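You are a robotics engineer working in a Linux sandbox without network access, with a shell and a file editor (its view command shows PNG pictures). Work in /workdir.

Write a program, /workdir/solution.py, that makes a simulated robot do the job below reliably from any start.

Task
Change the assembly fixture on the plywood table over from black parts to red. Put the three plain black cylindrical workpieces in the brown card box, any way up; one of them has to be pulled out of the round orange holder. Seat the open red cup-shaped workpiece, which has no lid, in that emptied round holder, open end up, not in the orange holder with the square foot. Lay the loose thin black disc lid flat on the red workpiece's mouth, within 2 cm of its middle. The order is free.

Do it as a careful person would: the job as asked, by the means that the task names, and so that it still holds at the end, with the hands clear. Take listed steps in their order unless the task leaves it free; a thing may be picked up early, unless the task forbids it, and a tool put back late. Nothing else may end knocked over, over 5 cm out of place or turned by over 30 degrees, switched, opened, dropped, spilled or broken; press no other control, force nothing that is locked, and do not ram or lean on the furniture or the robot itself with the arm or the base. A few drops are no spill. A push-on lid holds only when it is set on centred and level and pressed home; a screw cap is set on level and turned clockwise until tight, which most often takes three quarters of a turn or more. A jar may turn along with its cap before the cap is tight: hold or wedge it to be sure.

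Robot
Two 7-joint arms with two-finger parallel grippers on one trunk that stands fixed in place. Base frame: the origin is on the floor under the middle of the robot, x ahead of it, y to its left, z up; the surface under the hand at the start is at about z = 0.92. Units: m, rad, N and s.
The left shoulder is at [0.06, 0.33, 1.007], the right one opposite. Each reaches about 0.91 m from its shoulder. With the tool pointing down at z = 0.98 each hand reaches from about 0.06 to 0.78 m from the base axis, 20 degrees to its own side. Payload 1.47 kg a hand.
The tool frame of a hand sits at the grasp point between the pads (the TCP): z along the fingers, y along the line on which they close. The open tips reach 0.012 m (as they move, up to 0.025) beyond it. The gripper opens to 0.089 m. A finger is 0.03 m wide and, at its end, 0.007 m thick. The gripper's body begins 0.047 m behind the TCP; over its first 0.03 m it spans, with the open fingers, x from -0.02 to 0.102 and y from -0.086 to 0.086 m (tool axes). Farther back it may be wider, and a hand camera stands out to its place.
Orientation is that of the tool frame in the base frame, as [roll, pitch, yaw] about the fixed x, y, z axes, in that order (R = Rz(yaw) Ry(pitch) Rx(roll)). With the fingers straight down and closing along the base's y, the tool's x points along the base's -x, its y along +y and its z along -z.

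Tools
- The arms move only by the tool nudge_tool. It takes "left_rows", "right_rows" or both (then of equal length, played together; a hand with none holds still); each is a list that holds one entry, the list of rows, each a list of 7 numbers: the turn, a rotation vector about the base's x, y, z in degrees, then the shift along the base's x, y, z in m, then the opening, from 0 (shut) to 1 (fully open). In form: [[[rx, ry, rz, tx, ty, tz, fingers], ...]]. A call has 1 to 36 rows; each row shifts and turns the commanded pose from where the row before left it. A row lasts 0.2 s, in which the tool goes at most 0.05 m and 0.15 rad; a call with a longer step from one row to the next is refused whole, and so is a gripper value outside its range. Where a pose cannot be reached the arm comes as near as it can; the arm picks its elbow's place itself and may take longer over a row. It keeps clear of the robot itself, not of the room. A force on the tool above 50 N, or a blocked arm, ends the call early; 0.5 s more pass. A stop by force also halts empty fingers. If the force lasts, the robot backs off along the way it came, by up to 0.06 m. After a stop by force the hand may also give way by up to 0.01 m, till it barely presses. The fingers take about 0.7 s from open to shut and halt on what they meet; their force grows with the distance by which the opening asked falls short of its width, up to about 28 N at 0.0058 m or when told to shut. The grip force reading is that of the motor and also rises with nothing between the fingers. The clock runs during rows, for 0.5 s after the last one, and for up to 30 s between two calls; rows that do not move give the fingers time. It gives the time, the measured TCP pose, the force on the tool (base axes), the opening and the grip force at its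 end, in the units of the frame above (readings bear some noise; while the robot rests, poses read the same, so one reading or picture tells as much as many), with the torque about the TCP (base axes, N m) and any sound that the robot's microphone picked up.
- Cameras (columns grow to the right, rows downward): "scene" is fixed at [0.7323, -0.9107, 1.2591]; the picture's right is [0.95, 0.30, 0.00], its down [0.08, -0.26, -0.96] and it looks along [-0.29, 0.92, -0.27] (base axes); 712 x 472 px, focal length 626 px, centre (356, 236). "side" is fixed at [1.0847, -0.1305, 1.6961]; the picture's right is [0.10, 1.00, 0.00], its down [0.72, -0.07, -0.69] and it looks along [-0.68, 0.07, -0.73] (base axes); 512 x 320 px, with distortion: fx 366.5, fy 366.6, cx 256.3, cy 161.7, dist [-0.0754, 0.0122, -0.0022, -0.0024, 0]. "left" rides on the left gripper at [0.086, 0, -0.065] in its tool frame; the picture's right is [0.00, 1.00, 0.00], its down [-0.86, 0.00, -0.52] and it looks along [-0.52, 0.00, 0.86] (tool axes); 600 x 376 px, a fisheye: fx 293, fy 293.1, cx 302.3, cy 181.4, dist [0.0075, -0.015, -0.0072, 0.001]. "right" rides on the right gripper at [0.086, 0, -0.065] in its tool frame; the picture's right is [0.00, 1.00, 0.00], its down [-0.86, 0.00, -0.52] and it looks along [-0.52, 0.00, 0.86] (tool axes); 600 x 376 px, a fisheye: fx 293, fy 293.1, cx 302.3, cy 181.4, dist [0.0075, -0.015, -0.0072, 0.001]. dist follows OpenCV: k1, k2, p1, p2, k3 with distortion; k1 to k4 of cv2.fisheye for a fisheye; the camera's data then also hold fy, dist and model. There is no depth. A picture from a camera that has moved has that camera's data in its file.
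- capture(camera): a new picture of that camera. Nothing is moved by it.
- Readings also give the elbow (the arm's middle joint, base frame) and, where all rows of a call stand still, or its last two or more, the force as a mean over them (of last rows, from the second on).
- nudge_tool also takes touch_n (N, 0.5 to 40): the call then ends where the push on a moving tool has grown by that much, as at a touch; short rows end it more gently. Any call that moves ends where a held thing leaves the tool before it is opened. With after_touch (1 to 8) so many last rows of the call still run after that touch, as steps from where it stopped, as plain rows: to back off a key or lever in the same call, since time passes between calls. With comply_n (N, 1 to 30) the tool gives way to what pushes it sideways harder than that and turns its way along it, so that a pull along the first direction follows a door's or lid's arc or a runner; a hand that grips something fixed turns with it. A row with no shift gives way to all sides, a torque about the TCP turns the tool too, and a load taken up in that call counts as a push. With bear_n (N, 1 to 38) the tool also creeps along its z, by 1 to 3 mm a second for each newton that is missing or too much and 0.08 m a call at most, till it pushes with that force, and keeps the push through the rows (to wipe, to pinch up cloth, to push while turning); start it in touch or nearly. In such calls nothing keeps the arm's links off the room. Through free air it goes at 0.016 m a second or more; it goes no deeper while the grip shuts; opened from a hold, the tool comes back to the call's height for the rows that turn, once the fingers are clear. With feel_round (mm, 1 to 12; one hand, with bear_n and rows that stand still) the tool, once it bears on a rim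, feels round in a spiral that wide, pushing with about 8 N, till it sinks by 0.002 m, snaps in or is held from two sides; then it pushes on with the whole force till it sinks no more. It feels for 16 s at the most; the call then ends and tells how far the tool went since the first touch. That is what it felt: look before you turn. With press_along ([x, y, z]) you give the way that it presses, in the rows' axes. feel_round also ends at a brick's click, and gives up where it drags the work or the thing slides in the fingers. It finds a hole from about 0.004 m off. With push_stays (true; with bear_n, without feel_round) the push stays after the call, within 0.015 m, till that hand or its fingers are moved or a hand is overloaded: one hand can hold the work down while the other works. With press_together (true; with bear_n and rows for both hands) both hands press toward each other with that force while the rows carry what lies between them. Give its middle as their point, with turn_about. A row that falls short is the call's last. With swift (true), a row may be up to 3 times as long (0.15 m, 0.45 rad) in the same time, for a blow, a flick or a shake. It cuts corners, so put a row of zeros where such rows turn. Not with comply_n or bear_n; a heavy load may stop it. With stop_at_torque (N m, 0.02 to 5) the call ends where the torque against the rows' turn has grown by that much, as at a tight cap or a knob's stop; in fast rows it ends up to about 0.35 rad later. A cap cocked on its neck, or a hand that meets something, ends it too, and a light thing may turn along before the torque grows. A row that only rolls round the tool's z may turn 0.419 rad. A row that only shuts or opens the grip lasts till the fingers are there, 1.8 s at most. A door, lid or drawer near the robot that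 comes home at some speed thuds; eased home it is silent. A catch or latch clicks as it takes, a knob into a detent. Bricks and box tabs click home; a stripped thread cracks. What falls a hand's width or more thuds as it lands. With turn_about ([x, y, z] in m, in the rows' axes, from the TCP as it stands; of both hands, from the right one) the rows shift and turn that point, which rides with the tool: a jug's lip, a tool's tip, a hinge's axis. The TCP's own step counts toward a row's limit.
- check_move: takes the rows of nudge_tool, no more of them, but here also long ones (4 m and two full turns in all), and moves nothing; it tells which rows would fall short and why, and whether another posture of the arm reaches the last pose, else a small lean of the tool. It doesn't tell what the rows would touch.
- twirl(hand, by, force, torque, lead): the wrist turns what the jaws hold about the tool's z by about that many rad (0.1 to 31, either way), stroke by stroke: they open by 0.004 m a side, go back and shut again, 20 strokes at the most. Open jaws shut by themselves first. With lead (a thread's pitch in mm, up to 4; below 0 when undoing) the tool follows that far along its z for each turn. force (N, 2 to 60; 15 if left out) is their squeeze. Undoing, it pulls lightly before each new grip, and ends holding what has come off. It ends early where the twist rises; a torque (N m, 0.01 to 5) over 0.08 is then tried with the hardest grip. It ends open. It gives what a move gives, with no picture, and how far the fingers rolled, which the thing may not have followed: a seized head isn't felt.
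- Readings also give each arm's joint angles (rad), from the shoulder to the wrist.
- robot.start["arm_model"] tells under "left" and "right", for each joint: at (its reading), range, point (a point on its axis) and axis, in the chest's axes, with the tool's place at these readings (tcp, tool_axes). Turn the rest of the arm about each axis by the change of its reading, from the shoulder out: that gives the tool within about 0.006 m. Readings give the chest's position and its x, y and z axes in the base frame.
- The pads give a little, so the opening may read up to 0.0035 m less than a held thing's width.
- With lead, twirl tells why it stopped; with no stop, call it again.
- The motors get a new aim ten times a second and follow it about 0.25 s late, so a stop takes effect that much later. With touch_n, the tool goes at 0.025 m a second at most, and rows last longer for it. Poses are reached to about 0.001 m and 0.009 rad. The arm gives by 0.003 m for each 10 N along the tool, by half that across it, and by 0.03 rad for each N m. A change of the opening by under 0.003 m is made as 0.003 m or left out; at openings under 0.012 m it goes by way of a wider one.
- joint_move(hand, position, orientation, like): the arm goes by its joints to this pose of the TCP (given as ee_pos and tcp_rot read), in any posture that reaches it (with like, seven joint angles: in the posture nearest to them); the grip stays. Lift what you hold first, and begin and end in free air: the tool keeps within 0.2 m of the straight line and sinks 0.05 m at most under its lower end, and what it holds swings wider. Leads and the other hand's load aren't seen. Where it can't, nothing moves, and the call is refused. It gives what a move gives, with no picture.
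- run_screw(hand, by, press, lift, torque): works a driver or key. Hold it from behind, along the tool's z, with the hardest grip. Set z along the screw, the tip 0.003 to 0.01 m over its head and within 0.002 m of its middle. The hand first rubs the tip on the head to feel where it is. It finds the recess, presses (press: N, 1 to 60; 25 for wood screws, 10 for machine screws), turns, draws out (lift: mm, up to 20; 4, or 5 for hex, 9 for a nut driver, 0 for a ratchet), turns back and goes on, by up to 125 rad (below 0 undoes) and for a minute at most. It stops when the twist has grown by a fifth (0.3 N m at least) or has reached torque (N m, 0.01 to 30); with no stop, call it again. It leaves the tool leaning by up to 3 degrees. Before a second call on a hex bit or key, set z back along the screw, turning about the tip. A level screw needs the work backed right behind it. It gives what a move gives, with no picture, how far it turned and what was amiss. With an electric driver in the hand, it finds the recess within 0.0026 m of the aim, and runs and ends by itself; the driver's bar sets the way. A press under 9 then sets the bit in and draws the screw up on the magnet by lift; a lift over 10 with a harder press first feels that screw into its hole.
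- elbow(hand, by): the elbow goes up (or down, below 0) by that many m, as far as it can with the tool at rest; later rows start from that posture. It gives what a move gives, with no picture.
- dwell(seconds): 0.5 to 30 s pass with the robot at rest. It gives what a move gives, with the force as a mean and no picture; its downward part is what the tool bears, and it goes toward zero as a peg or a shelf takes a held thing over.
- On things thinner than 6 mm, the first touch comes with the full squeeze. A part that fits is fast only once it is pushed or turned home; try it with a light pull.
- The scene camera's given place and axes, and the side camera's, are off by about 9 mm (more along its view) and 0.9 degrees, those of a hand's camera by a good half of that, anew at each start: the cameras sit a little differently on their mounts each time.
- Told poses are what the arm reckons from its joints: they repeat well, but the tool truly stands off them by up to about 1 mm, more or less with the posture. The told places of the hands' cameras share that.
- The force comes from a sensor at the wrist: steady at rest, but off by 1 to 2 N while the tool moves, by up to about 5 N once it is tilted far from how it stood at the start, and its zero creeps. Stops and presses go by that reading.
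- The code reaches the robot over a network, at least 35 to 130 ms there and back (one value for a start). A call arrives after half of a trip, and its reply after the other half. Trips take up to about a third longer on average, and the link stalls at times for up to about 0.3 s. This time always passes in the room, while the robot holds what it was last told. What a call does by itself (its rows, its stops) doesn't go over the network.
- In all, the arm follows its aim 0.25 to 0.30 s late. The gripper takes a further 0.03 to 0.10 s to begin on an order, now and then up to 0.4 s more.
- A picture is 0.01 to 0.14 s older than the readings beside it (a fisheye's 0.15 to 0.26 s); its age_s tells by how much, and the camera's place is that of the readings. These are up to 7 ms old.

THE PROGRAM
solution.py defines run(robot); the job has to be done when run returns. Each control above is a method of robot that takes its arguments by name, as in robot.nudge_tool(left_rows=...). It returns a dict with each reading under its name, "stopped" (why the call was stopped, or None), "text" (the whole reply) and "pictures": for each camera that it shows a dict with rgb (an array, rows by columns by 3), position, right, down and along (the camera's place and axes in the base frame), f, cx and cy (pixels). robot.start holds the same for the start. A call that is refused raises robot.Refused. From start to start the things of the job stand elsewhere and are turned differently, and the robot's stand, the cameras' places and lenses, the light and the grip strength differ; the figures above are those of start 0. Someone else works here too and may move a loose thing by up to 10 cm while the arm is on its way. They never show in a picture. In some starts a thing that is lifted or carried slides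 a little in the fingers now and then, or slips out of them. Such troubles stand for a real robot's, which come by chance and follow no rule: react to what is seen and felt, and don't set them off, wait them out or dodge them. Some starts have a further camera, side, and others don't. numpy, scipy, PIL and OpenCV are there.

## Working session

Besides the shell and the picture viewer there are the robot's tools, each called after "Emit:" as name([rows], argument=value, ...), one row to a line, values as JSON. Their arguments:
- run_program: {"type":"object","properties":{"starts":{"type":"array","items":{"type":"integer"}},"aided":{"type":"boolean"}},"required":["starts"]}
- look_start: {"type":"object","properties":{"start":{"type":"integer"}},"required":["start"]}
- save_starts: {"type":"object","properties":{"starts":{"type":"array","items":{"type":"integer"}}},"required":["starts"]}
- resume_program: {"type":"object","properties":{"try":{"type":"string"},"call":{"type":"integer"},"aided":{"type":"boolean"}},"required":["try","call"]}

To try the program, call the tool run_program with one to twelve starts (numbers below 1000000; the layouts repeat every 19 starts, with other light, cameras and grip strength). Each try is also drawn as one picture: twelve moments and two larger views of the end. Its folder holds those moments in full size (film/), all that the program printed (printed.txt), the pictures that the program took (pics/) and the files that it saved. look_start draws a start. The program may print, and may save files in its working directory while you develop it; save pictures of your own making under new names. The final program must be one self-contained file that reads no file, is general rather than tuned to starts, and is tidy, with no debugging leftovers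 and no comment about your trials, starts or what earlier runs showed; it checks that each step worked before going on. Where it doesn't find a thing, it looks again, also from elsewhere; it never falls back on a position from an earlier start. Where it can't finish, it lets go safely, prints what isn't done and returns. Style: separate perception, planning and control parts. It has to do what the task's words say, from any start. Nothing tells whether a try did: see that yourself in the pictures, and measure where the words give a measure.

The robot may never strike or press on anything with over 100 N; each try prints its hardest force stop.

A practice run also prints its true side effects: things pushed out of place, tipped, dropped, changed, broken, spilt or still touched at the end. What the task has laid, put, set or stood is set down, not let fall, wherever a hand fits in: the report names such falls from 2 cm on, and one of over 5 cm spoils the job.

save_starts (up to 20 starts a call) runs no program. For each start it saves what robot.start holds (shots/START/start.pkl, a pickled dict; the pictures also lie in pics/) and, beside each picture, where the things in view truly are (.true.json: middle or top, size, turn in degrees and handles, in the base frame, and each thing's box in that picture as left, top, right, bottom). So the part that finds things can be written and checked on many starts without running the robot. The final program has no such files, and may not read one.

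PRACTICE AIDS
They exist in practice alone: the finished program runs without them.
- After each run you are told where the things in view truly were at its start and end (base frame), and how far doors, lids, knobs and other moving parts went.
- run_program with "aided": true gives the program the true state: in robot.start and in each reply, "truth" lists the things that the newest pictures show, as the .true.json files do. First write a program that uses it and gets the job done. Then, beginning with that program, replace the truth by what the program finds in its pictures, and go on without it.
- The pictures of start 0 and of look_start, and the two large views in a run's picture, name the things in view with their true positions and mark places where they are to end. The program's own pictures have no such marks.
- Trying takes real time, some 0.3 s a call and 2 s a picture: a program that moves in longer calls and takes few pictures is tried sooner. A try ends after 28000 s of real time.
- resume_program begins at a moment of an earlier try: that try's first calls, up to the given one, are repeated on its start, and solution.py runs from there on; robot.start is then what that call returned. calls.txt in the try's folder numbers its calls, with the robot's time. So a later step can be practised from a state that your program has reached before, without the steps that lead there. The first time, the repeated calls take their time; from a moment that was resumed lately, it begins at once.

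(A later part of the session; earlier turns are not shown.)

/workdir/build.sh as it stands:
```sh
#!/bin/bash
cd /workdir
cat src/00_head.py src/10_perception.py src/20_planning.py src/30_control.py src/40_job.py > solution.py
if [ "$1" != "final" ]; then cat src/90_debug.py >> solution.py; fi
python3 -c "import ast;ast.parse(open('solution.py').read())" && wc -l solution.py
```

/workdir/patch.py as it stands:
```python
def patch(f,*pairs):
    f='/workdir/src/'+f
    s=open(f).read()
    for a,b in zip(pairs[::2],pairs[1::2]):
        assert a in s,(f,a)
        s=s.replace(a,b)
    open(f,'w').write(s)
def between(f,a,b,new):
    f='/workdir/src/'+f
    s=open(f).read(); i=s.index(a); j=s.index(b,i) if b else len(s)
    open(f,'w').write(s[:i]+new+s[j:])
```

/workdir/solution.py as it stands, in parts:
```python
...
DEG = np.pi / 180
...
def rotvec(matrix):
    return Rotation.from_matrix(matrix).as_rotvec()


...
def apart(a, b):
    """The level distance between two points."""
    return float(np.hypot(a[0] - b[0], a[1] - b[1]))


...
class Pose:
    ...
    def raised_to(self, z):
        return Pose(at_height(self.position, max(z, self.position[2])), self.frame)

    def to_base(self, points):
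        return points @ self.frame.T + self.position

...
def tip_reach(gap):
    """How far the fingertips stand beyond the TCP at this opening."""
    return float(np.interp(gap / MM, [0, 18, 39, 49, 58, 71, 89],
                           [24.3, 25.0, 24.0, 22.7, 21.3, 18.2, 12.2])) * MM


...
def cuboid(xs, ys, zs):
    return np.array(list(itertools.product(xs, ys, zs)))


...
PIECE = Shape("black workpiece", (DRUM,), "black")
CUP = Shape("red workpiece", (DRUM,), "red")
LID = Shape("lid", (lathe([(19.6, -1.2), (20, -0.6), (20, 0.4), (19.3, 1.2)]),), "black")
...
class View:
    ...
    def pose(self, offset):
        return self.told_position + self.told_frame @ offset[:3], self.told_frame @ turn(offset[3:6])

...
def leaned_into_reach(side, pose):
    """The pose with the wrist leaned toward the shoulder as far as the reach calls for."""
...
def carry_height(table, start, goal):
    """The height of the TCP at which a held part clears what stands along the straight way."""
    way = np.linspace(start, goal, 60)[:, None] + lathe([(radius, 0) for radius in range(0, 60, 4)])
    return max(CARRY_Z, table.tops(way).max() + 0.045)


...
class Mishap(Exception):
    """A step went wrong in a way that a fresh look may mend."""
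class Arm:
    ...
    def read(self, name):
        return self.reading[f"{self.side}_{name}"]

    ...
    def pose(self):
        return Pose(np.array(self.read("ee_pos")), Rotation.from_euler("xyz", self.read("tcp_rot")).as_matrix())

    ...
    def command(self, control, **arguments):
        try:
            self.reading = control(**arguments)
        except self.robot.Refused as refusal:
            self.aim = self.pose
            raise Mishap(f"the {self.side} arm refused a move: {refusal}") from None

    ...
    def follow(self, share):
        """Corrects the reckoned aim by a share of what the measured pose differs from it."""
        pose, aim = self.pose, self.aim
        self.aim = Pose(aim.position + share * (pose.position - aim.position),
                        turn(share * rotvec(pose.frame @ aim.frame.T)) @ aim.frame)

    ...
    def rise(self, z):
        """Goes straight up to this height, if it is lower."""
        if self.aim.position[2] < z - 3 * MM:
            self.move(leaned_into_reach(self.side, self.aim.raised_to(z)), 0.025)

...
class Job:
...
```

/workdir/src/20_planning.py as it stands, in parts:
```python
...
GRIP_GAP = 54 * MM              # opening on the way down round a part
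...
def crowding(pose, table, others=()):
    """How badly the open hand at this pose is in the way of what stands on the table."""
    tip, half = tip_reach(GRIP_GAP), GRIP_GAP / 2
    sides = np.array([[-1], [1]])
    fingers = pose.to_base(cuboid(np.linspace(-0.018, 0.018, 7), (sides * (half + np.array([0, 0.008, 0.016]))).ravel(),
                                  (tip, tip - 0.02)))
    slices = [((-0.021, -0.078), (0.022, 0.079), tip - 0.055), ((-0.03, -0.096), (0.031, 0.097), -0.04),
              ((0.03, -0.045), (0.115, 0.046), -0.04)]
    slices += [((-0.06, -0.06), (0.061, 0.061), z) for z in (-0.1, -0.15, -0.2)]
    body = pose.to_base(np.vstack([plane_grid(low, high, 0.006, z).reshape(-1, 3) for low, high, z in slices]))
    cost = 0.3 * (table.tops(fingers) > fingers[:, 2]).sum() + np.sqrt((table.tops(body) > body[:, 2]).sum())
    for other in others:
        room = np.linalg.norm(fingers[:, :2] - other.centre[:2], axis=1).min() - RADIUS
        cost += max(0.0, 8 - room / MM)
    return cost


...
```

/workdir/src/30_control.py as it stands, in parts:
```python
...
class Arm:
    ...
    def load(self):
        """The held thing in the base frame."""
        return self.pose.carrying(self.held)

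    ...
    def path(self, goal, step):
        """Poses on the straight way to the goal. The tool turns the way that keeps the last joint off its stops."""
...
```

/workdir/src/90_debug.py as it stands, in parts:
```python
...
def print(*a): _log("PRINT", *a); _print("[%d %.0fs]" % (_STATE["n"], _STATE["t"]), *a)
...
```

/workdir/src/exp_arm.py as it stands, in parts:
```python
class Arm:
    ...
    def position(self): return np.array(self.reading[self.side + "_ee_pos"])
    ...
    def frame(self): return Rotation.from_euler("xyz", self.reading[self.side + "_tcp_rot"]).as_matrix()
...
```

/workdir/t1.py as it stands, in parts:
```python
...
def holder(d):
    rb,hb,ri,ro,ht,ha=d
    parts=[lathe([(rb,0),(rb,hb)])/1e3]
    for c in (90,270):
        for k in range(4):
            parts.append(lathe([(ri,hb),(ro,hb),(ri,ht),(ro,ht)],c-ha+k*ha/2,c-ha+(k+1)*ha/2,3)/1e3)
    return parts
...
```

View /workdir/my/m.png

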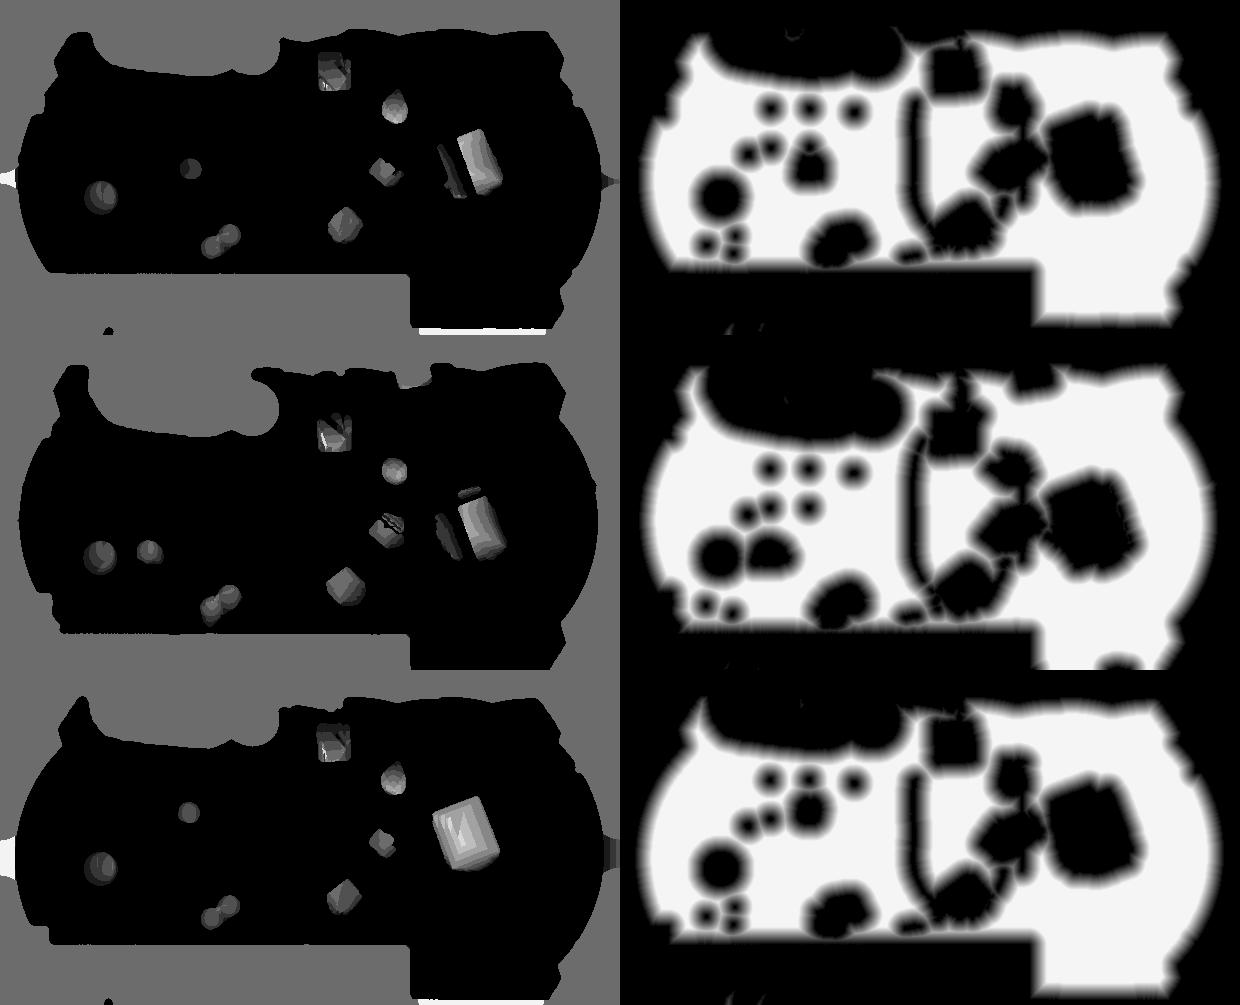

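```bash
cd /workdir && python3 - <<'E'
exec(open('patch.py').read())
patch('20_planning.py','''    slices += [((-0.06, -0.06), (0.061, 0.061), z) for z in (-0.1, -0.15, -0.2)]
''','''    slices += [((-half, -half), (half, half), z) for half, z in ((0.06, -0.1), (0.085, -0.15), (0.12, -0.22))]
''','''    tip, half = tip_reach(GRIP_GAP), GRIP_GAP / 2
    sides = np.array([[-1], [1]])
    fingers = pose.to_base(cuboid(np.linspace(-0.018, 0.018, 7), (sides * (half + np.array([0, 0.008, 0.016]))).ravel(),
                                  (tip, tip - 0.02)))
''','''    tip = tip_reach(GRIP_GAP)
    layers = GRIP_GAP / 2 + np.array([0, 0.008, 0.016])
    fingers = pose.to_base(cuboid(np.linspace(-0.018, 0.018, 7), np.r_[-layers, layers], (tip, tip - 0.02)))
''')
E
sed -n '/^def crowding/,/^def pose_cost/p' src/20_planning.py; ./build.sh && cat src/91_tip.py >> solution.py && echo "_TIMES = 1; _TWIST = 1.2; ROUNDS = 7" >> solution.py
```

```text
def crowding(pose, table, others=()):
    """How badly the open hand at this pose is in the way of what stands on the table."""
    tip = tip_reach(GRIP_GAP)
    layers = GRIP_GAP / 2 + np.array([0, 0.008, 0.016])
    fingers = pose.to_base(cuboid(np.linspace(-0.018, 0.018, 7), np.r_[-layers, layers], (tip, tip - 0.02)))
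    slices = [((-0.021, -0.078), (0.022, 0.079), tip - 0.055), ((-0.03, -0.096), (0.031, 0.097), -0.04),
              ((0.03, -0.045), (0.115, 0.046), -0.04)]
    slices += [((-half, -half), (half, half), z) for half, z in ((0.06, -0.1), (0.085, -0.15), (0.12, -0.22))]
    body = pose.to_base(np.vstack([plane_grid(low, high, 0.006, z).reshape(-1, 3) for low, high, z in slices]))
    cost = 0.3 * (table.tops(fingers) > fingers[:, 2]).sum() + np.sqrt((table.tops(body) > body[:, 2]).sum())
    for other in others:
        room = np.linalg.norm(fingers[:, :2] - other.centre[:2], axis=1).min() - RADIUS
        cost += max(0.0, 8 - room / MM)
    return cost


def pose_cost(side, pose, table, prefer, others=()):
1546 solution.py
```

Emit:
run_program(starts=[7,12])

```text
start 7: the program ran to its end; ended at 419 s after 254 calls; force stops 0; side effects: none; picture: runs/015_start7/film.png
truly, at the start (base frame, m): workpiece middle [0.423, 0.196, 0.933], turned 0.0 degrees; card box top [0.595, -0.312, 0.922], turned 21.0 degrees; workpiece middle [0.449, 0.16, 0.933], turned 50.0 degrees; workpiece middle [0.695, -0.168, 0.944], turned 0.0 degrees; workpiece middle [0.726, 0.224, 0.932], turned 95.0 degrees; round holder top [0.695, -0.168, 0.932], turned 0.0 degrees; workpiece lid middle [0.582, -0.146, 0.953], turned 140.0 degrees; steep ramp block middle [0.472, -0.069, 0.944], turned -52.0 degrees; fixture board middle [0.619, -0.076, 0.923], turned 0.0 degrees; shallow ramp block middle [0.581, -0.15, 0.942], turned 140.0 degrees; card box middle [0.595, -0.312, 0.95], turned 21.0 degrees
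truly, at the end (base frame, m): workpiece middle [0.592, -0.291, 0.936], turned -5.0 degrees; card box top [0.595, -0.312, 0.922], turned 21.0 degrees; workpiece middle [0.563, -0.324, 0.936], turned 50.0 degrees; workpiece middle [0.608, -0.329, 0.936], turned 24.0 degrees; workpiece middle [0.695, -0.168, 0.944], turned -52.0 degrees; round holder top [0.695, -0.169, 0.932], turned -1.0 degrees; workpiece lid middle [0.695, -0.168, 0.959], turned -92.0 degrees; card box middle [0.595, -0.312, 0.95], turned 21.0 degrees; shallow ramp block middle [0.58, -0.15, 0.942], turned 140.0 degrees; teach pendant raise button middle [0.815, 0.363, 0.967], slid to -0.0 (shut 0.0, open 0.003); teach pendant power button middle [0.811, 0.323, 0.967], slid to -0.0 (shut 0.0, open 0.003); teach pendant stop button middle [0.805, 0.271, 0.981], slid to 0.0 (shut 0.0, open 0.008); round holder middle [0.695, -0.169, 0.949], turned 3.0 degrees; teach pendant lower button middle [0.799, 0.219, 0.967], slid to -0.0 (shut 0.0, open 0.003); steep ramp block middle [0.472, -0.069, 0.944], turned -52.0 degrees
truly, parts that move: teach pendant raise button slides from 0 (shut) to 3 (open) mm: -0 at the start, -0 to -0 on the way, -0 at the end; teach pendant power button slides from 0 (shut) to 3 (open) mm: -0 at the start, -0 to -0 on the way, -0 at the end; teach pendant stop button slides from 0 (shut) to 8 (open) mm: 0 at the start, 0 to 0 on the way, 0 at the end; teach pendant lower button slides from 0 (shut) to 3 (open) mm: -0 at the start, -0 to -0 on the way, -0 at the end
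[58 111s] laid over: red w[582.4 240.9 938.6] tilt90.0@-107 yaw162.8 s0.97
[254 419s] Done.

start 12: the program ran to its end; ended at 410 s after 257 calls; force stops 0; side effects: none; picture: runs/015_start12/film.png
truly, at the start (base frame, m): workpiece middle [0.423, 0.196, 0.933], turned 0.0 degrees; card box top [0.595, -0.312, 0.922], turned 21.0 degrees; workpiece middle [0.449, 0.16, 0.933], turned 50.0 degrees; workpiece middle [0.695, -0.168, 0.944], turned 0.0 degrees; workpiece middle [0.686, 0.343, 0.932], turned 4.0 degrees; round holder top [0.695, -0.168, 0.932], turned 0.0 degrees; workpiece lid middle [0.582, -0.146, 0.953], turned 140.0 degrees; steep ramp block middle [0.472, -0.069, 0.944], turned -52.0 degrees; shallow ramp block middle [0.581, -0.15, 0.942], turned 140.0 degrees; card box middle [0.595, -0.312, 0.95], turned 21.0 degrees; fixture board middle [0.619, -0.076, 0.923], turned 0.0 degrees; round holder middle [0.695, -0.168, 0.949], turned 4.0 degrees
truly, at the end (base frame, m): workpiece middle [0.565, -0.324, 0.936], turned -5.0 degrees; card box top [0.595, -0.312, 0.922], turned 21.0 degrees; workpiece middle [0.59, -0.288, 0.936], turned 42.0 degrees; workpiece middle [0.609, -0.329, 0.936], turned 23.0 degrees; workpiece middle [0.695, -0.168, 0.944], turned -56.0 degrees; round holder top [0.695, -0.169, 0.932], turned 1.0 degrees; workpiece lid middle [0.695, -0.168, 0.959], turned -90.0 degrees; card box middle [0.595, -0.312, 0.95], turned 21.0 degrees; shallow ramp block middle [0.581, -0.15, 0.942], turned 140.0 degrees; teach pendant raise button middle [0.815, 0.363, 0.967], slid to -0.0 (shut 0.0, open 0.003); teach pendant power button middle [0.811, 0.323, 0.967], slid to -0.0 (shut 0.0,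 open 0.003); teach pendant stop button middle [0.805, 0.271, 0.981], slid to 0.0 (shut 0.0, open 0.008); round holder middle [0.695, -0.169, 0.949], turned 5.0 degrees; teach pendant lower button middle [0.799, 0.219, 0.967], slid to -0.0 (shut 0.0, open 0.003); steep ramp block middle [0.472, -0.069, 0.944], turned -52.0 degrees
truly, parts that move: teach pendant raise button slides from 0 (shut) to 3 (open) mm: -0 at the start, -0 to -0 on the way, -0 at the end; teach pendant power button slides from 0 (shut) to 3 (open) mm: -0 at the start, -0 to -0 on the way, -0 at the end; teach pendant stop button slides from 0 (shut) to 8 (open) mm: 0 at the start, 0 to 0 on the way, 0 at the end; teach pendant lower button slides from 0 (shut) to 3 (open) mm: -0 at the start, -0 to -0 on the way, -0 at the end
[60 108s] laid over: red w[579.8 305.3 939.5] tilt89.8@-107 yaw-17.4 s0.94
[257 410s] Done.
```

```bash
cd /workdir && grep -h box_content runs/010_start18/log.txt | cut -c1-200; python3 - <<'E'
import pickle,glob,numpy as np,os,re
np.set_printoptions(precision=0,suppress=True)
for run in sorted(glob.glob('/workdir/runs/*')):
    if not os.path.exists(run+'/rec.pkl') or not os.path.exists(run+'/log.txt'): continue
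    rec=pickle.load(open(run+'/rec.pkl','rb')); L=open(run+'/log.txt').read().splitlines()
    for j,l in enumerate(L):
        if 'slipped' in l:
            i=int(l.split()[0]); n,k,r=rec[i]; s='left' if 'left_rows' in k else 'right'
            g=[x for x in L[:j] if ' grip ' in x][-1]
            print(run[14:],l.split('the')[1][:10],'grip',re.search(r'P\[[^]]*\]',g).group(0),'t',g.split()[1],'-> at',np.array(r[s+'_ee_pos'])*1000,'t',r['t'])
E
```

```text
 33  65.4 box_content []
 59 109.8 box_content [black[ 608.4 -376.5  935.5] tilt0.0@0 yaw0.0 s0.00]
108 195.1 box_content [black[ 608.5 -376.6  935.5] tilt0.0@0 yaw0.0 s0.00]
136 241.5 box_content [black[ 608.1 -378.7  935.5] tilt0.0@0 yaw0.0 s0.00, black[ 590.1 -335.   935.5] tilt0.0@0 yaw0.0 s0.00]
159 277.9 box_content [black[ 608.4 -379.2  935.5] tilt0.0@0 yaw0.0 s0.00, black[ 590.4 -335.5  935.5] tilt0.0@0 yaw0.0 s0.00, black[ 562.1 -374.1  935.5] tilt0.0@0 yaw0.0 s0.00]
225 377.7 box_content [black[ 608.9 -379.   935.5] tilt0.0@0 yaw0.0 s0.00, black[ 590.9 -335.3  935.5] tilt0.0@0 yaw0.0 s0.00, black[ 562.6 -373.9  935.5] tilt0.0@0 yaw0.0 s0.00]
006_start0  red workp grip P[570.2 -76.4 962.8] t 397.8 -> at [ 574.  -81. 1034.] t 401.6
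006_start0  red workp grip P[ 655.1 -123.8  962.6] t 610.5 -> at [ 569.  -76. 1034.] t 642.1
007_start2  red workp grip P[632.6 298.2 955.4] t 287.1 -> at [ 488.  139. 1035.] t 295.5
008_start4  black wor grip P[448.7 110.3 956.6] t 151.9 -> at [ 488.  -59. 1040.] t 156.7
010_start10  red workp grip P[682.4 303.1 955. ] t 197.0 -> at [ 682.  303. 1030.] t 200.2
010_start15  red workp grip P[495.8 182.6 956.2] t 194.3 -> at [ 630. -120. 1029.] t 200.4
010_start18  black wor grip P[422.4 146.3 956.4] t 127.2 -> at [ 523. -144. 1040.] t 133.2
011_start35  red workp grip P[668.3 163.9 955. ] t 191.1 -> at [ 547.   72. 1030.] t 196.5
012_start1  red workp grip P[523.8  -9.3 961.3] t 494.2 -> at [ 599. -138. 1030.] t 498.7
013_start3  red workp grip P[460.5 158.7 955.1] t 634.0 -> at [ 557.    5. 1030.] t 639.1
```

```bash
cd /workdir && cat > src/92_drop.py <<'E'


# ---- practice only: let parts fall on the way, to try the recovery
import os as _os
_rng = np.random.default_rng(int.from_bytes(_os.urandom(4), "little"))
_left = {PIECE: int(_rng.integers(1, 4)), CUP: 1, LID: 1}
_carry = Job.carry
def _dropping(self, arm, pose):
    shape = arm.held.shape
    goal = self.scene.box.centre if shape is PIECE else self.scene.holder.centre
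    if arm.side == "right" and apart(pose.position, goal) < 0.08 and apart(pose.position, arm.aim.position) > 0.06:
        _left[shape] -= 1
        if _left[shape] == 0:
            z = carry_height(self.scene.table, arm.pose.position, pose.position)
            arm.rise(z)
            path = arm.path(leaned_into_reach(arm.side, pose.raised_to(z)), 0.04)
            k = int(len(path) * _rng.uniform(0.45, 1.0)) + 1
            rows = []
            for i, p in enumerate(path[:k + 1]):
                rows.append([*(rotvec(p.frame @ arm.aim.frame.T) / DEG).tolist(), *(p.position - arm.aim.position).tolist(), 0.0 if i < k - 2 else 0.55])
                arm.aim = p
            arm.command(arm.robot.nudge_tool, right_rows=[rows]); arm.follow(1.0)
            arm.opening = 0.05; arm.held = None
            raise Mishap("dropped %s at %s" % (shape.name, arm.pose.position[:2] * 1000))
    _carry(self, arm, pose)
Job.carry = _dropping
ROUNDS = 9
E
./build.sh && cat src/92_drop.py >> solution.py
```

```text
1546 solution.py
```

Emit:
run_program(starts=[0,1,2,4,5,6])

```text
start 0: the program ran to its end; ended at 819 s after 523 calls; force stops 0; side effects: none; picture: runs/016_start0/film.png
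truly, at the start (base frame, m): workpiece middle [0.423, 0.146, 0.933], turned 0.0 degrees; card box top [0.595, -0.362, 0.922], turned 21.0 degrees; workpiece middle [0.449, 0.11, 0.933], turned 50.0 degrees; workpiece middle [0.695, -0.218, 0.944], turned 0.0 degrees; workpiece middle [0.696, 0.182, 0.932], turned -99.0 degrees; round holder top [0.695, -0.218, 0.932], turned 0.0 degrees; workpiece lid middle [0.582, -0.196, 0.953], turned 140.0 degrees; steep ramp block middle [0.472, -0.119, 0.944], turned -52.0 degrees; shallow ramp block middle [0.581, -0.2, 0.942], turned 140.0 degrees; fixture board middle [0.619, -0.126, 0.923], turned 0.0 degrees; card box middle [0.595, -0.362, 0.95], turned 21.0 degrees
truly, at the end (base frame, m): workpiece middle [0.593, -0.34, 0.936], turned -2.0 degrees; card box top [0.596, -0.363, 0.922], turned 21.0 degrees; workpiece middle [0.565, -0.375, 0.936], turned -39.0 degrees; workpiece middle [0.609, -0.38, 0.936], turned 24.0 degrees; workpiece middle [0.702, -0.22, 0.944], turned -97.0 degrees; round holder top [0.702, -0.22, 0.932], turned -3.0 degrees; workpiece lid middle [0.702, -0.22, 0.959], turned -90.0 degrees; card box middle [0.596, -0.363, 0.95], turned 21.0 degrees; shallow ramp block middle [0.577, -0.199, 0.942], turned 143.0 degrees; round holder middle [0.702, -0.22, 0.949], turned 1.0 degrees; steep ramp block middle [0.472, -0.119, 0.944], turned -52.0 degrees; teach pendant raise button middle [0.815, 0.313, 0.967], slid to -0.0 (shut 0.0, open 0.003); teach pendant power button middle [0.811, 0.273, 0.967], slid to -0.0 (shut 0.0, open 0.003); fixture board middle [0.62, -0.126, 0.923], turned 0.0 degrees; teach pendant stop button middle [0.805, 0.221, 0.981], slid to 0.0 (shut 0.0, open 0.008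)
truly, parts that move: teach pendant raise button slides from 0 (shut) to 3 (open) mm: -0 at the start, -0 to -0 on the way, -0 at the end; teach pendant power button slides from 0 (shut) to 3 (open) mm: -0 at the start, -0 to -0 on the way, -0 at the end; teach pendant stop button slides from 0 (shut) to 8 (open) mm: 0 at the start, 0 to 0 on the way, 0 at the end; teach pendant lower button slides from 0 (shut) to 3 (open) mm: -0 at the start, -0 to -0 on the way, -0 at the end
[120 198s] Setback: dropped red workpiece at [ 692.8 -264.3].
[175 284s] Setback: dropped black workpiece at [ 555.7 -337.3].
[448 708s] Setback: dropped lid at [ 652.8 -239.3].
[523 819s] Done.

start 1: the program ran to its end; ended at 596 s after 389 calls; force stops 0; side effects: none; picture: runs/016_start1/film.png
truly, at the start (base frame, m): workpiece middle [0.373, 0.196, 0.933], turned 0.0 degrees; card box top [0.545, -0.312, 0.922], turned 21.0 degrees; workpiece middle [0.399, 0.16, 0.933], turned 50.0 degrees; workpiece middle [0.645, -0.168, 0.944], turned 0.0 degrees; workpiece middle [0.487, 0.321, 0.932], turned 166.0 degrees; round holder top [0.645, -0.168, 0.932], turned 0.0 degrees; workpiece lid middle [0.532, -0.146, 0.953], turned 140.0 degrees; steep ramp block middle [0.422, -0.069, 0.944], turned -52.0 degrees; shallow ramp block middle [0.531, -0.15, 0.942], turned 140.0 degrees; card box middle [0.545, -0.312, 0.95], turned 21.0 degrees; fixture board middle [0.569, -0.076, 0.923], turned 0.0 degrees; round holder middle [0.645, -0.168, 0.949], turned 4.0 degrees
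truly, at the end (base frame, m): workpiece middle [0.514, -0.325, 0.936], turned 74.0 degrees; card box top [0.545, -0.312, 0.922], turned 21.0 degrees; workpiece middle [0.545, -0.287, 0.936], turned 54.0 degrees; workpiece middle [0.56, -0.329, 0.936], turned 24.0 degrees; workpiece middle [0.646, -0.167, 0.944], turned 164.0 degrees; round holder top [0.646, -0.168, 0.932], turned -2.0 degrees; workpiece lid middle [0.646, -0.167, 0.959], turned -121.0 degrees; card box middle [0.545, -0.312, 0.95], turned 21.0 degrees; teach pendant raise button middle [0.765, 0.363, 0.967], slid to -0.0 (shut 0.0, open 0.003); teach pendant power button middle [0.761, 0.323, 0.967], slid to -0.0 (shut 0.0, open 0.003); shallow ramp block middle [0.531, -0.15, 0.942], turned 140.0 degrees; teach pendant stop button middle [0.755, 0.271, 0.981], slid to 0.0 (shut 0.0, open 0.008); round holder middle [0.646, -0.168, 0.949], turned 2.0 degrees; teach pendant lower button middle [0.749, 0.219, 0.967], slid to -0.0 (shut 0.0, open 0.003)
truly, parts that move: teach pendant stop button slides from 0 (shut) to 8 (open) mm: 0 at the start, 0 to 0 on the way, 0 at the end; teach pendant power button slides from 0 (shut) to 3 (open) mm: -0 at the start, -0 to -0 on the way, -0 at the end; teach pendant raise button slides from 0 (shut) to 3 (open) mm: -0 at the start, -0 to -0 on the way, -0 at the end; teach pendant lower button slides from 0 (shut) to 3 (open) mm: -0 at the start, -0 to -0 on the way, -0 at the end
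[96 157s] Setback: dropped black workpiece at [ 483.6 -213.1].
[176 277s] Setback: the red workpiece slipped out of the fingers.
[228 360s] Setback: dropped red workpiece at [ 642.3 -212.5].
[314 484s] Setback: dropped lid at [ 642.8 -213.4].
[389 596s] Done.

start 2: the program ran to its end; ended at 555 s after 361 calls; force stops 0; side effects: none; picture: runs/016_start2/film.png
truly, at the start (base frame, m): workpiece middle [0.423, 0.196, 0.933], turned 0.0 degrees; card box top [0.595, -0.312, 0.922], turned 21.0 degrees; workpiece middle [0.449, 0.16, 0.933], turned 50.0 degrees; workpiece middle [0.695, -0.168, 0.944], turned 0.0 degrees; workpiece middle [0.635, 0.241, 0.932], turned -36.0 degrees; round holder top [0.695, -0.168, 0.932], turned 0.0 degrees; workpiece lid middle [0.582, -0.146, 0.953], turned 140.0 degrees; steep ramp block middle [0.472, -0.069, 0.944], turned -52.0 degrees; shallow ramp block middle [0.581, -0.15, 0.942], turned 140.0 degrees; card box middle [0.595, -0.312, 0.95], turned 21.0 degrees; fixture board middle [0.619, -0.076, 0.923], turned 0.0 degrees; round holder middle [0.695, -0.168, 0.949], turned 4.0 degrees
truly, at the end (base frame, m): workpiece middle [0.591, -0.288, 0.936], turned -1.0 degrees; card box top [0.595, -0.312, 0.922], turned 21.0 degrees; workpiece middle [0.564, -0.325, 0.936], turned 129.0 degrees; workpiece middle [0.609, -0.329, 0.936], turned 24.0 degrees; workpiece middle [0.695, -0.164, 0.944], turned -56.0 degrees; round holder top [0.694, -0.164, 0.932], turned 0.0 degrees; workpiece lid middle [0.694, -0.163, 0.96], turned 167.0 degrees; card box middle [0.595, -0.312, 0.95], turned 21.0 degrees; shallow ramp block middle [0.585, -0.158, 0.942], turned 147.0 degrees; teach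 pendant raise button middle [0.815, 0.363, 0.967], slid to -0.0 (shut 0.0, open 0.003); teach pendant power button middle [0.811, 0.323, 0.967], slid to -0.0 (shut 0.0, open 0.003); teach pendant stop button middle [0.805, 0.271, 0.981], slid to 0.0 (shut 0.0, open 0.008); round holder middle [0.694, -0.164, 0.949], turned 4.0 degrees; teach pendant lower button middle [0.799, 0.219, 0.967], slid to -0.0 (shut 0.0, open 0.003)
truly, parts that move: teach pendant raise button slides from 0 (shut) to 3 (open) mm: -0 at the start, -0 to -0 on the way, -0 at the end; teach pendant power button slides from 0 (shut) to 3 (open) mm: -0 at the start, -0 to -0 on the way, -0 at the end; teach pendant stop button slides from 0 (shut) to 8 (open) mm: 0 at the start, 0 to 0 on the way, 0 at the end; teach pendant lower button slides from 0 (shut) to 3 (open) mm: -0 at the start, -0 to -0 on the way, -0 at the end
[99 160s] Setback: dropped black workpiece at [ 529.2 -175.7].
[200 311s] Setback: dropped red workpiece at [ 637.8 -115.3].
[284 434s] Setback: dropped lid at [ 694.3 -211.4].
[361 555s] Done.

start 4: the program ran to its end; ended at 643 s after 406 calls; force stops 0; side effects: none; picture: runs/016_start4/film.png
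truly, at the start (base frame, m): workpiece middle [0.423, 0.146, 0.933], turned 0.0 degrees; card box top [0.595, -0.362, 0.922], turned 21.0 degrees; workpiece middle [0.449, 0.11, 0.933], turned 50.0 degrees; workpiece middle [0.695, -0.218, 0.944], turned 0.0 degrees; workpiece middle [0.475, 0.235, 0.932], turned -160.0 degrees; round holder top [0.695, -0.218, 0.932], turned 0.0 degrees; workpiece lid middle [0.582, -0.196, 0.953], turned 140.0 degrees; steep ramp block middle [0.472, -0.119, 0.944], turned -52.0 degrees; shallow ramp block middle [0.581, -0.2, 0.942], turned 140.0 degrees; fixture board middle [0.619, -0.126, 0.923], turned 0.0 degrees; card box middle [0.595, -0.362, 0.95], turned 21.0 degrees
truly, at the end (base frame, m): workpiece middle [0.592, -0.34, 0.936], turned -47.0 degrees; card box top [0.595, -0.362, 0.922], turned 21.0 degrees; workpiece middle [0.562, -0.375, 0.936], turned -112.0 degrees; workpiece middle [0.608, -0.378, 0.936], turned 24.0 degrees; workpiece middle [0.694, -0.215, 0.944], turned -163.0 degrees; round holder top [0.694, -0.216, 0.932], turned 1.0 degrees; workpiece lid middle [0.694, -0.215, 0.959], turned -130.0 degrees; card box middle [0.595, -0.362, 0.95], turned 21.0 degrees; shallow ramp block middle [0.581, -0.2, 0.942], turned 140.0 degrees; round holder middle [0.694, -0.216, 0.949], turned 5.0 degrees; steep ramp block middle [0.472, -0.119, 0.944], turned -52.0 degrees; teach pendant raise button middle [0.815, 0.313, 0.967], slid to -0.0 (shut 0.0, open 0.003); teach pendant power button middle [0.811, 0.273, 0.967], slid to -0.0 (shut 0.0, open 0.003); fixture board middle [0.619, -0.126, 0.923], turned 0.0 degrees; teach pendant stop button middle [0.805, 0.221, 0.981], slid to 0.0 (shut 0.0,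 open 0.008)
truly, parts that move: teach pendant stop button slides from 0 (shut) to 8 (open) mm: 0 at the start, 0 to 0 on the way, 0 at the end; teach pendant lower button slides from 0 (shut) to 3 (open) mm: -0 at the start, -0 to -0 on the way, -0 at the end; teach pendant raise button slides from 0 (shut) to 3 (open) mm: -0 at the start, -0 to -0 on the way, -0 at the end; teach pendant power button slides from 0 (shut) to 3 (open) mm: -0 at the start, -0 to -0 on the way, -0 at the end
[65 113s] Setback: the black workpiece is not where it was.
[119 200s] Setback: dropped black workpiece at [ 577.6 -301.4].
[246 403s] Setback: dropped red workpiece at [ 638.2 -166.1].
[332 530s] Setback: dropped lid at [ 674.2 -251.5].
[406 643s] Done.

start 5: the program ran to its end; ended at 893 s after 546 calls; force stops 0; side effects: lid ramp doesn't lie flat; picture: runs/016_start5/film.png
truly, at the start (base frame, m): workpiece middle [0.423, 0.196, 0.933], turned 0.0 degrees; card box top [0.595, -0.312, 0.922], turned 21.0 degrees; workpiece middle [0.449, 0.16, 0.933], turned 50.0 degrees; workpiece middle [0.695, -0.168, 0.944], turned 0.0 degrees; workpiece middle [0.719, 0.311, 0.932], turned 11.0 degrees; round holder top [0.695, -0.168, 0.932], turned 0.0 degrees; workpiece lid middle [0.582, -0.146, 0.953], turned 140.0 degrees; steep ramp block middle [0.472, -0.069, 0.944], turned -52.0 degrees; fixture board middle [0.619, -0.076, 0.923], turned 0.0 degrees; shallow ramp block middle [0.581, -0.15, 0.942], turned 140.0 degrees; card box middle [0.595, -0.312, 0.95], turned 21.0 degrees
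truly, at the end (base frame, m): workpiece middle [0.607, -0.328, 0.936], turned -3.0 degrees; card box top [0.594, -0.312, 0.922], turned 22.0 degrees; workpiece middle [0.59, -0.29, 0.936], turned 42.0 degrees; workpiece middle [0.563, -0.325, 0.936], turned -57.0 degrees; workpiece middle [0.695, -0.167, 0.944], turned 11.0 degrees; round holder top [0.696, -0.168, 0.932], turned 1.0 degrees; workpiece lid middle [0.66, -0.283, 0.94], turned -75.0 degrees; card box middle [0.594, -0.312, 0.95], turned 22.0 degrees; shallow ramp block middle [0.581, -0.15, 0.942], turned 140.0 degrees; teach pendant raise button middle [0.815, 0.363, 0.967], slid to -0.0 (shut 0.0, open 0.003); teach pendant power button middle [0.811, 0.323, 0.967], slid to -0.0 (shut 0.0, open 0.003); teach pendant stop button middle [0.805, 0.271, 0.981], slid to 0.0 (shut 0.0, open 0.008); round holder middle [0.696, -0.168, 0.949], turned 5.0 degrees; teach pendant lower button middle [0.799, 0.219, 0.967], slid to -0.0 (shut 0.0, open 0.003); steep ramp block middle [0.472, -0.069, 0.944], turned -52.0 degrees
truly, parts that move: teach pendant raise button slides from 0 (shut) to 3 (open) mm: -0 at the start, -0 to -0 on the way, -0 at the end; teach pendant power button slides from 0 (shut) to 3 (open) mm: -0 at the start, -0 to -0 on the way, -0 at the end; teach pendant stop button slides from 0 (shut) to 8 (open) mm: 0 at the start, 0 to 0 on the way, 0 at the end; teach pendant lower button slides from 0 (shut) to 3 (open) mm: -0 at the start, -0 to -0 on the way, -0 at the end
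[48 89s] Setback: dropped black workpiece at [ 607.9 -329.3].
[219 363s] Setback: dropped red workpiece at [ 638.6 -113.1].
[306 494s] Setback: dropped lid at [ 687.7 -209.4].
[546 893s] Not done: the lid does not lie flat on the red workpiece.

start 6: the program ran to its end; ended at 876 s after 536 calls; force stops 0; side effects: pot black was dropped, not set down; lid ramp doesn't lie flat; workpiece was let fall 7 cm into its place; picture: runs/016_start6/film.png
truly, at the start (base frame, m): workpiece middle [0.423, 0.196, 0.933], turned 0.0 degrees; card box top [0.595, -0.312, 0.922], turned 21.0 degrees; workpiece middle [0.449, 0.16, 0.933], turned 50.0 degrees; workpiece middle [0.695, -0.168, 0.944], turned 0.0 degrees; workpiece middle [0.542, 0.2, 0.932], turned 35.0 degrees; round holder top [0.695, -0.168, 0.932], turned 0.0 degrees; workpiece lid middle [0.582, -0.146, 0.953], turned 140.0 degrees; steep ramp block middle [0.472, -0.069, 0.944], turned -52.0 degrees; shallow ramp block middle [0.581, -0.15, 0.942], turned 140.0 degrees; fixture board middle [0.619, -0.076, 0.923], turned 0.0 degrees; card box middle [0.595, -0.312, 0.95], turned 21.0 degrees
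truly, at the end (base frame, m): workpiece middle [0.576, -0.239, 0.933], turned 18.0 degrees; card box top [0.595, -0.312, 0.922], turned 21.0 degrees; workpiece middle [0.592, -0.289, 0.936], turned 54.0 degrees; workpiece middle [0.609, -0.329, 0.936], turned 23.0 degrees; workpiece middle [0.697, -0.164, 0.944], turned -22.0 degrees; round holder top [0.698, -0.165, 0.932], turned -1.0 degrees; workpiece lid middle [0.652, -0.192, 0.928], turned -132.0 degrees; card box middle [0.595, -0.312, 0.95], turned 21.0 degrees; shallow ramp block middle [0.579, -0.151, 0.942], turned 139.0 degrees; teach pendant raise button middle [0.815, 0.363, 0.967], slid to -0.0 (shut 0.0, open 0.003); teach pendant power button middle [0.811, 0.323, 0.967], slid to -0.0 (shut 0.0, open 0.003); teach pendant stop button middle [0.805, 0.271, 0.981], slid to 0.0 (shut 0.0, open 0.008); round holder middle [0.698, -0.165, 0.949], turned 3.0 degrees; teach pendant lower button middle [0.799, 0.219, 0.967], slid to -0.0 (shut 0.0, open 0.003); steep ramp block middle [0.472, -0.069, 0.944], turned -52.0 degrees
truly, parts that move: teach pendant stop button slides from 0 (shut) to 8 (open) mm: 0 at the start, 0 to 0 on the way, 0 at the end; teach pendant lower button slides from 0 (shut) to 3 (open) mm: -0 at the start, -0 to -0 on the way, -0 at the end; teach pendant power button slides from 0 (shut) to 3 (open) mm: -0 at the start, -0 to -0 on the way, -0 at the end; teach pendant raise button slides from 0 (shut) to 3 (open) mm: -0 at the start, -0 to -0 on the way, -0 at the end
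[73 126s] Setback: dropped black workpiece at [ 591.5 -288.1].
[118 204s] Setback: the black workpiece is not where it was.
[217 366s] Setback: dropped red workpiece at [ 694.5 -213.3].
[264 442s] Setback: the fingers met something beside the red workpiece.
[359 584s] Setback: dropped lid at [ 672.6 -197.4].
[403 656s] Setback: the right hand met something on its way.
[446 727s] Setback: the right hand met something on its way.
[491 801s] Setback: the right hand met something on its way.
[534 872s] Setback: the right hand met something on its way.
[536 876s] Not done: the three black workpieces do not all show in the box; the lid does not lie flat on the red workpiece.
```

```bash
cd /workdir && awk '$1>=60' runs/016_start6/log.txt | grep -E "choose_grip|refit|PRINT|find_parts|True|SOUND|box_content" | cut -c1-260 | sed -E 's/ yaw[-0-9.]+ s/ s/g; s/tilt0.0@0//g' | head -70
```

```text
 60 108.2 refit black[424.3 196.1 933.2]  s0.63
 60 108.2 choose_grip Grip(right use yaw-65 lean0 cost0.0)
 63 113.2 refit black[423.5 195.9 932.9]  s0.82
 73 125.7 PRINT Setback: dropped black workpiece at [ 591.5 -288.1].
105 171.1 find_parts [lid[ 582.8 -145.1  955.3] tilt18.8@140 s0.97, black[449.7 161.4 932.4]  s0.94, red w[542.5 201.8 932.7]  s0.94]
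107 185.1 box_content [black[ 610.5 -327.   935.5]  s0.00]
111 191.8 choose_grip Grip(right use yaw-68 lean0 cost0.0)
115 198.3 refit black[449.6 160.7 932.4]  s0.93
115 198.3 choose_grip Grip(right use yaw-68 lean0 cost0.0)
118 203.5 refit None
118 203.5 PRINT Setback: the black workpiece is not where it was.
150 250.9 find_parts [lid[ 582.6 -145.1  955.4] tilt17.8@139 s0.98, red w[542.6 201.6 932.5]  s0.96, black[458.4 100.8 932.4]  s0.96]
152 263.2 box_content [black[ 610.2 -327.   935.5]  s0.00]
156 270.0 choose_grip Grip(right use yaw-73 lean0 cost0.0)
160 276.3 refit black[458.2 100.2 932.9]  s0.82
160 276.3 choose_grip Grip(right use yaw-73 lean0 cost0.0)
163 281.3 refit black[458.  100.1 933.3]  s0.92
174 297.9 r feel [-0.2 -0.1 13.3] -> True F [ 0.5 -0.3  0.4] T [60. 50.  0.] gap 39.5 P[ 592.1 -288.3  960.5] black[ 0.1  0.3 23.7] tilt179.8@174 s0.82
179 304.8 box_content [black[ 613.2 -329.6  935.5]  s0.00, black[ 592.6 -288.5  935.5]  s0.00]
179 304.8 choose_grip Grip(left shift yaw-15 lean0 cost0.0)
185 317.0 refit red w[542.6 201.8 933.7]  s0.95
185 317.0 choose_grip Grip(left shift yaw-15 lean0 cost0.0)
188 322.0 refit red w[542.4 201.2 933. ]  s0.99
198 337.5 l feel [ 0.1 -0.1 19.5] -> True F [-0.5  0.7  0.4] T [-80. -50.  20.] gap 39.3 P[569.4  -7.4 964.2] red w[ 0.3 -1.4 24.2] tilt179.7@-138 s0.95
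200 340.1 choose_grip Grip(right use yaw85 lean0 cost0.0)
206 351.9 refit red w[570.6  -7.  939. ]  s0.99
206 351.9 choose_grip Grip(right use yaw85 lean0 cost0.0)
209 356.6 refit red w[570.8  -7.1 939.4]  s0.99
217 366.5 PRINT Setback: dropped red workpiece at [ 694.5 -213.3].
250 411.1 find_parts [lid[ 582.8 -145.2  954.7] tilt18.4@139 s0.97, red w[ 647.9 -130.5  938.9]  s0.93]
252 422.9 box_content [black[ 612.8 -329.6  935.5]  s0.00, black[ 594.8 -288.5  935.5]  s0.00]
256 429.5 choose_grip Grip(right use yaw146 lean0 cost0.3)
260 435.4 refit red w[ 647.4 -130.3  939.1]  s0.99
260 435.4 choose_grip Grip(right use yaw146 lean0 cost0.3)
263 440.2 refit red w[ 647.7 -130.3  939.5]  s0.92
264 441.7 r feel [ 0.5  0.4 18.7] -> True F [ 0.7 -0.1  0. ] T [ 20. 130. -10.] gap 54.0 P[ 647.9 -129.9  981.2] 
264 441.7 PRINT Setback: the fingers met something beside the red workpiece.
295 483.6 find_parts [lid[ 578.9 -141.8  953.4] tilt18.4@141 s0.92, red w[ 648.  -130.9  939.3]  s0.91]
297 496.8 box_content [black[ 613.  -329.3  935.5]  s0.00, black[ 595.  -288.2  935.5]  s0.00]
301 503.5 choose_grip Grip(right use yaw139 lean0 cost0.3)
305 509.3 refit red w[ 647.6 -130.3  939. ]  s0.97
305 509.3 choose_grip Grip(right use yaw139 lean0 cost0.3)
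308 514.1 refit red w[ 648.1 -130.3  939.3]  s0.91
323 533.7 r feel [0.  0.2 0. ] -> True F [ 0.7 -0.4 -0.2] T [ 60. 120. -20.] gap 37.5 P[ 696.  -167.9 1002.8] red w[-0.2  0.9 23.1] tilt179.9@-141 s0.97
336 552.1 r feel [ 0.   0.1 11.6] -> True F [ 0.9 -0.2  0.4] T [ 40. 120. -10.] gap 37.5 P[ 695.9 -165.4  967.9] red w[-0.2  0.7 23.1] tilt179.9@-141 s0.97
343 560.7 choose_grip Grip(right use yaw321 lean0 cost0.7)
347 566.5 refit lid[ 577.7 -143.1  953.3] tilt17.7@138 s0.92
347 566.5 choose_grip Grip(right use yaw318 lean0 cost0.7)
350 571.3 refit lid[ 577.7 -143.1  953.6] tilt17.7@138 s0.95
359 583.7 PRINT Setback: dropped lid at [ 672.6 -197.4].
391 627.3 find_parts [lid[ 653.7 -191.7  929.9] tilt17.2@-92 s0.92]
393 639.9 box_content [black[ 613.2 -329.3  935.5]  s0.00, black[ 592.6 -288.2  935.5]  s0.00]
397 646.5 choose_grip Grip(right use yaw88 lean0 cost24.4)
401 651.2 refit lid[ 653.4 -192.1  928.5] tilt14.6@-84 s0.74
401 651.2 choose_grip Grip(right use yaw96 lean0 cost32.1)
403 656.5 r feel [ 0.5  0.5 21. ] -> True F [ 0.6 -0.9  0.9] T [ 80. 120.  10.] gap 53.5 P[ 655.  -202.9  992.9] 
403 656.5 PRINT Setback: the right hand met something on its way.
434 698.6 find_parts [lid[ 653.9 -191.6  930.3] tilt17.1@-92 s0.91]
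436 710.6 box_content [black[ 612.4 -329.4  935.5]  s0.00, black[ 594.4 -288.3  935.5]  s0.00]
440 717.3 choose_grip Grip(right use yaw88 lean0 cost25.3)
444 722.0 refit lid[ 653.3 -191.8  929.1] tilt16.2@-88 s1.00
444 722.0 choose_grip Grip(right use yaw92 lean0 cost29.8)
446 727.3 r feel [ 0.9 -0.1 19.5] -> True F [ 0.4 -0.6  1.1] T [50. 90. 10.] gap 53.5 P[ 654.7 -204.4  991.8] 
446 727.3 PRINT Setback: the right hand met something on its way.
479 771.4 find_parts [lid[ 654.1 -191.9  929.7] tilt17.9@-96 s0.96]
481 784.4 box_content [black[ 612.7 -329.6  935.5]  s0.00, black[ 594.7 -288.4  935.5]  s0.00]
485 791.1 choose_grip Grip(right use yaw84 lean0 cost20.0)
489 795.9 refit lid[ 653.6 -191.5  930.1] tilt16.7@-89 s1.00
489 795.9 choose_grip Grip(right use yaw91 lean0 cost27.5)
491 801.3 r feel [ 0.   0.1 18. ] -> True F [ 0.2 -0.6  0.9] T [20. 90. 20.] gap 53.5 P[ 653.7 -204.3  991.2] 
```

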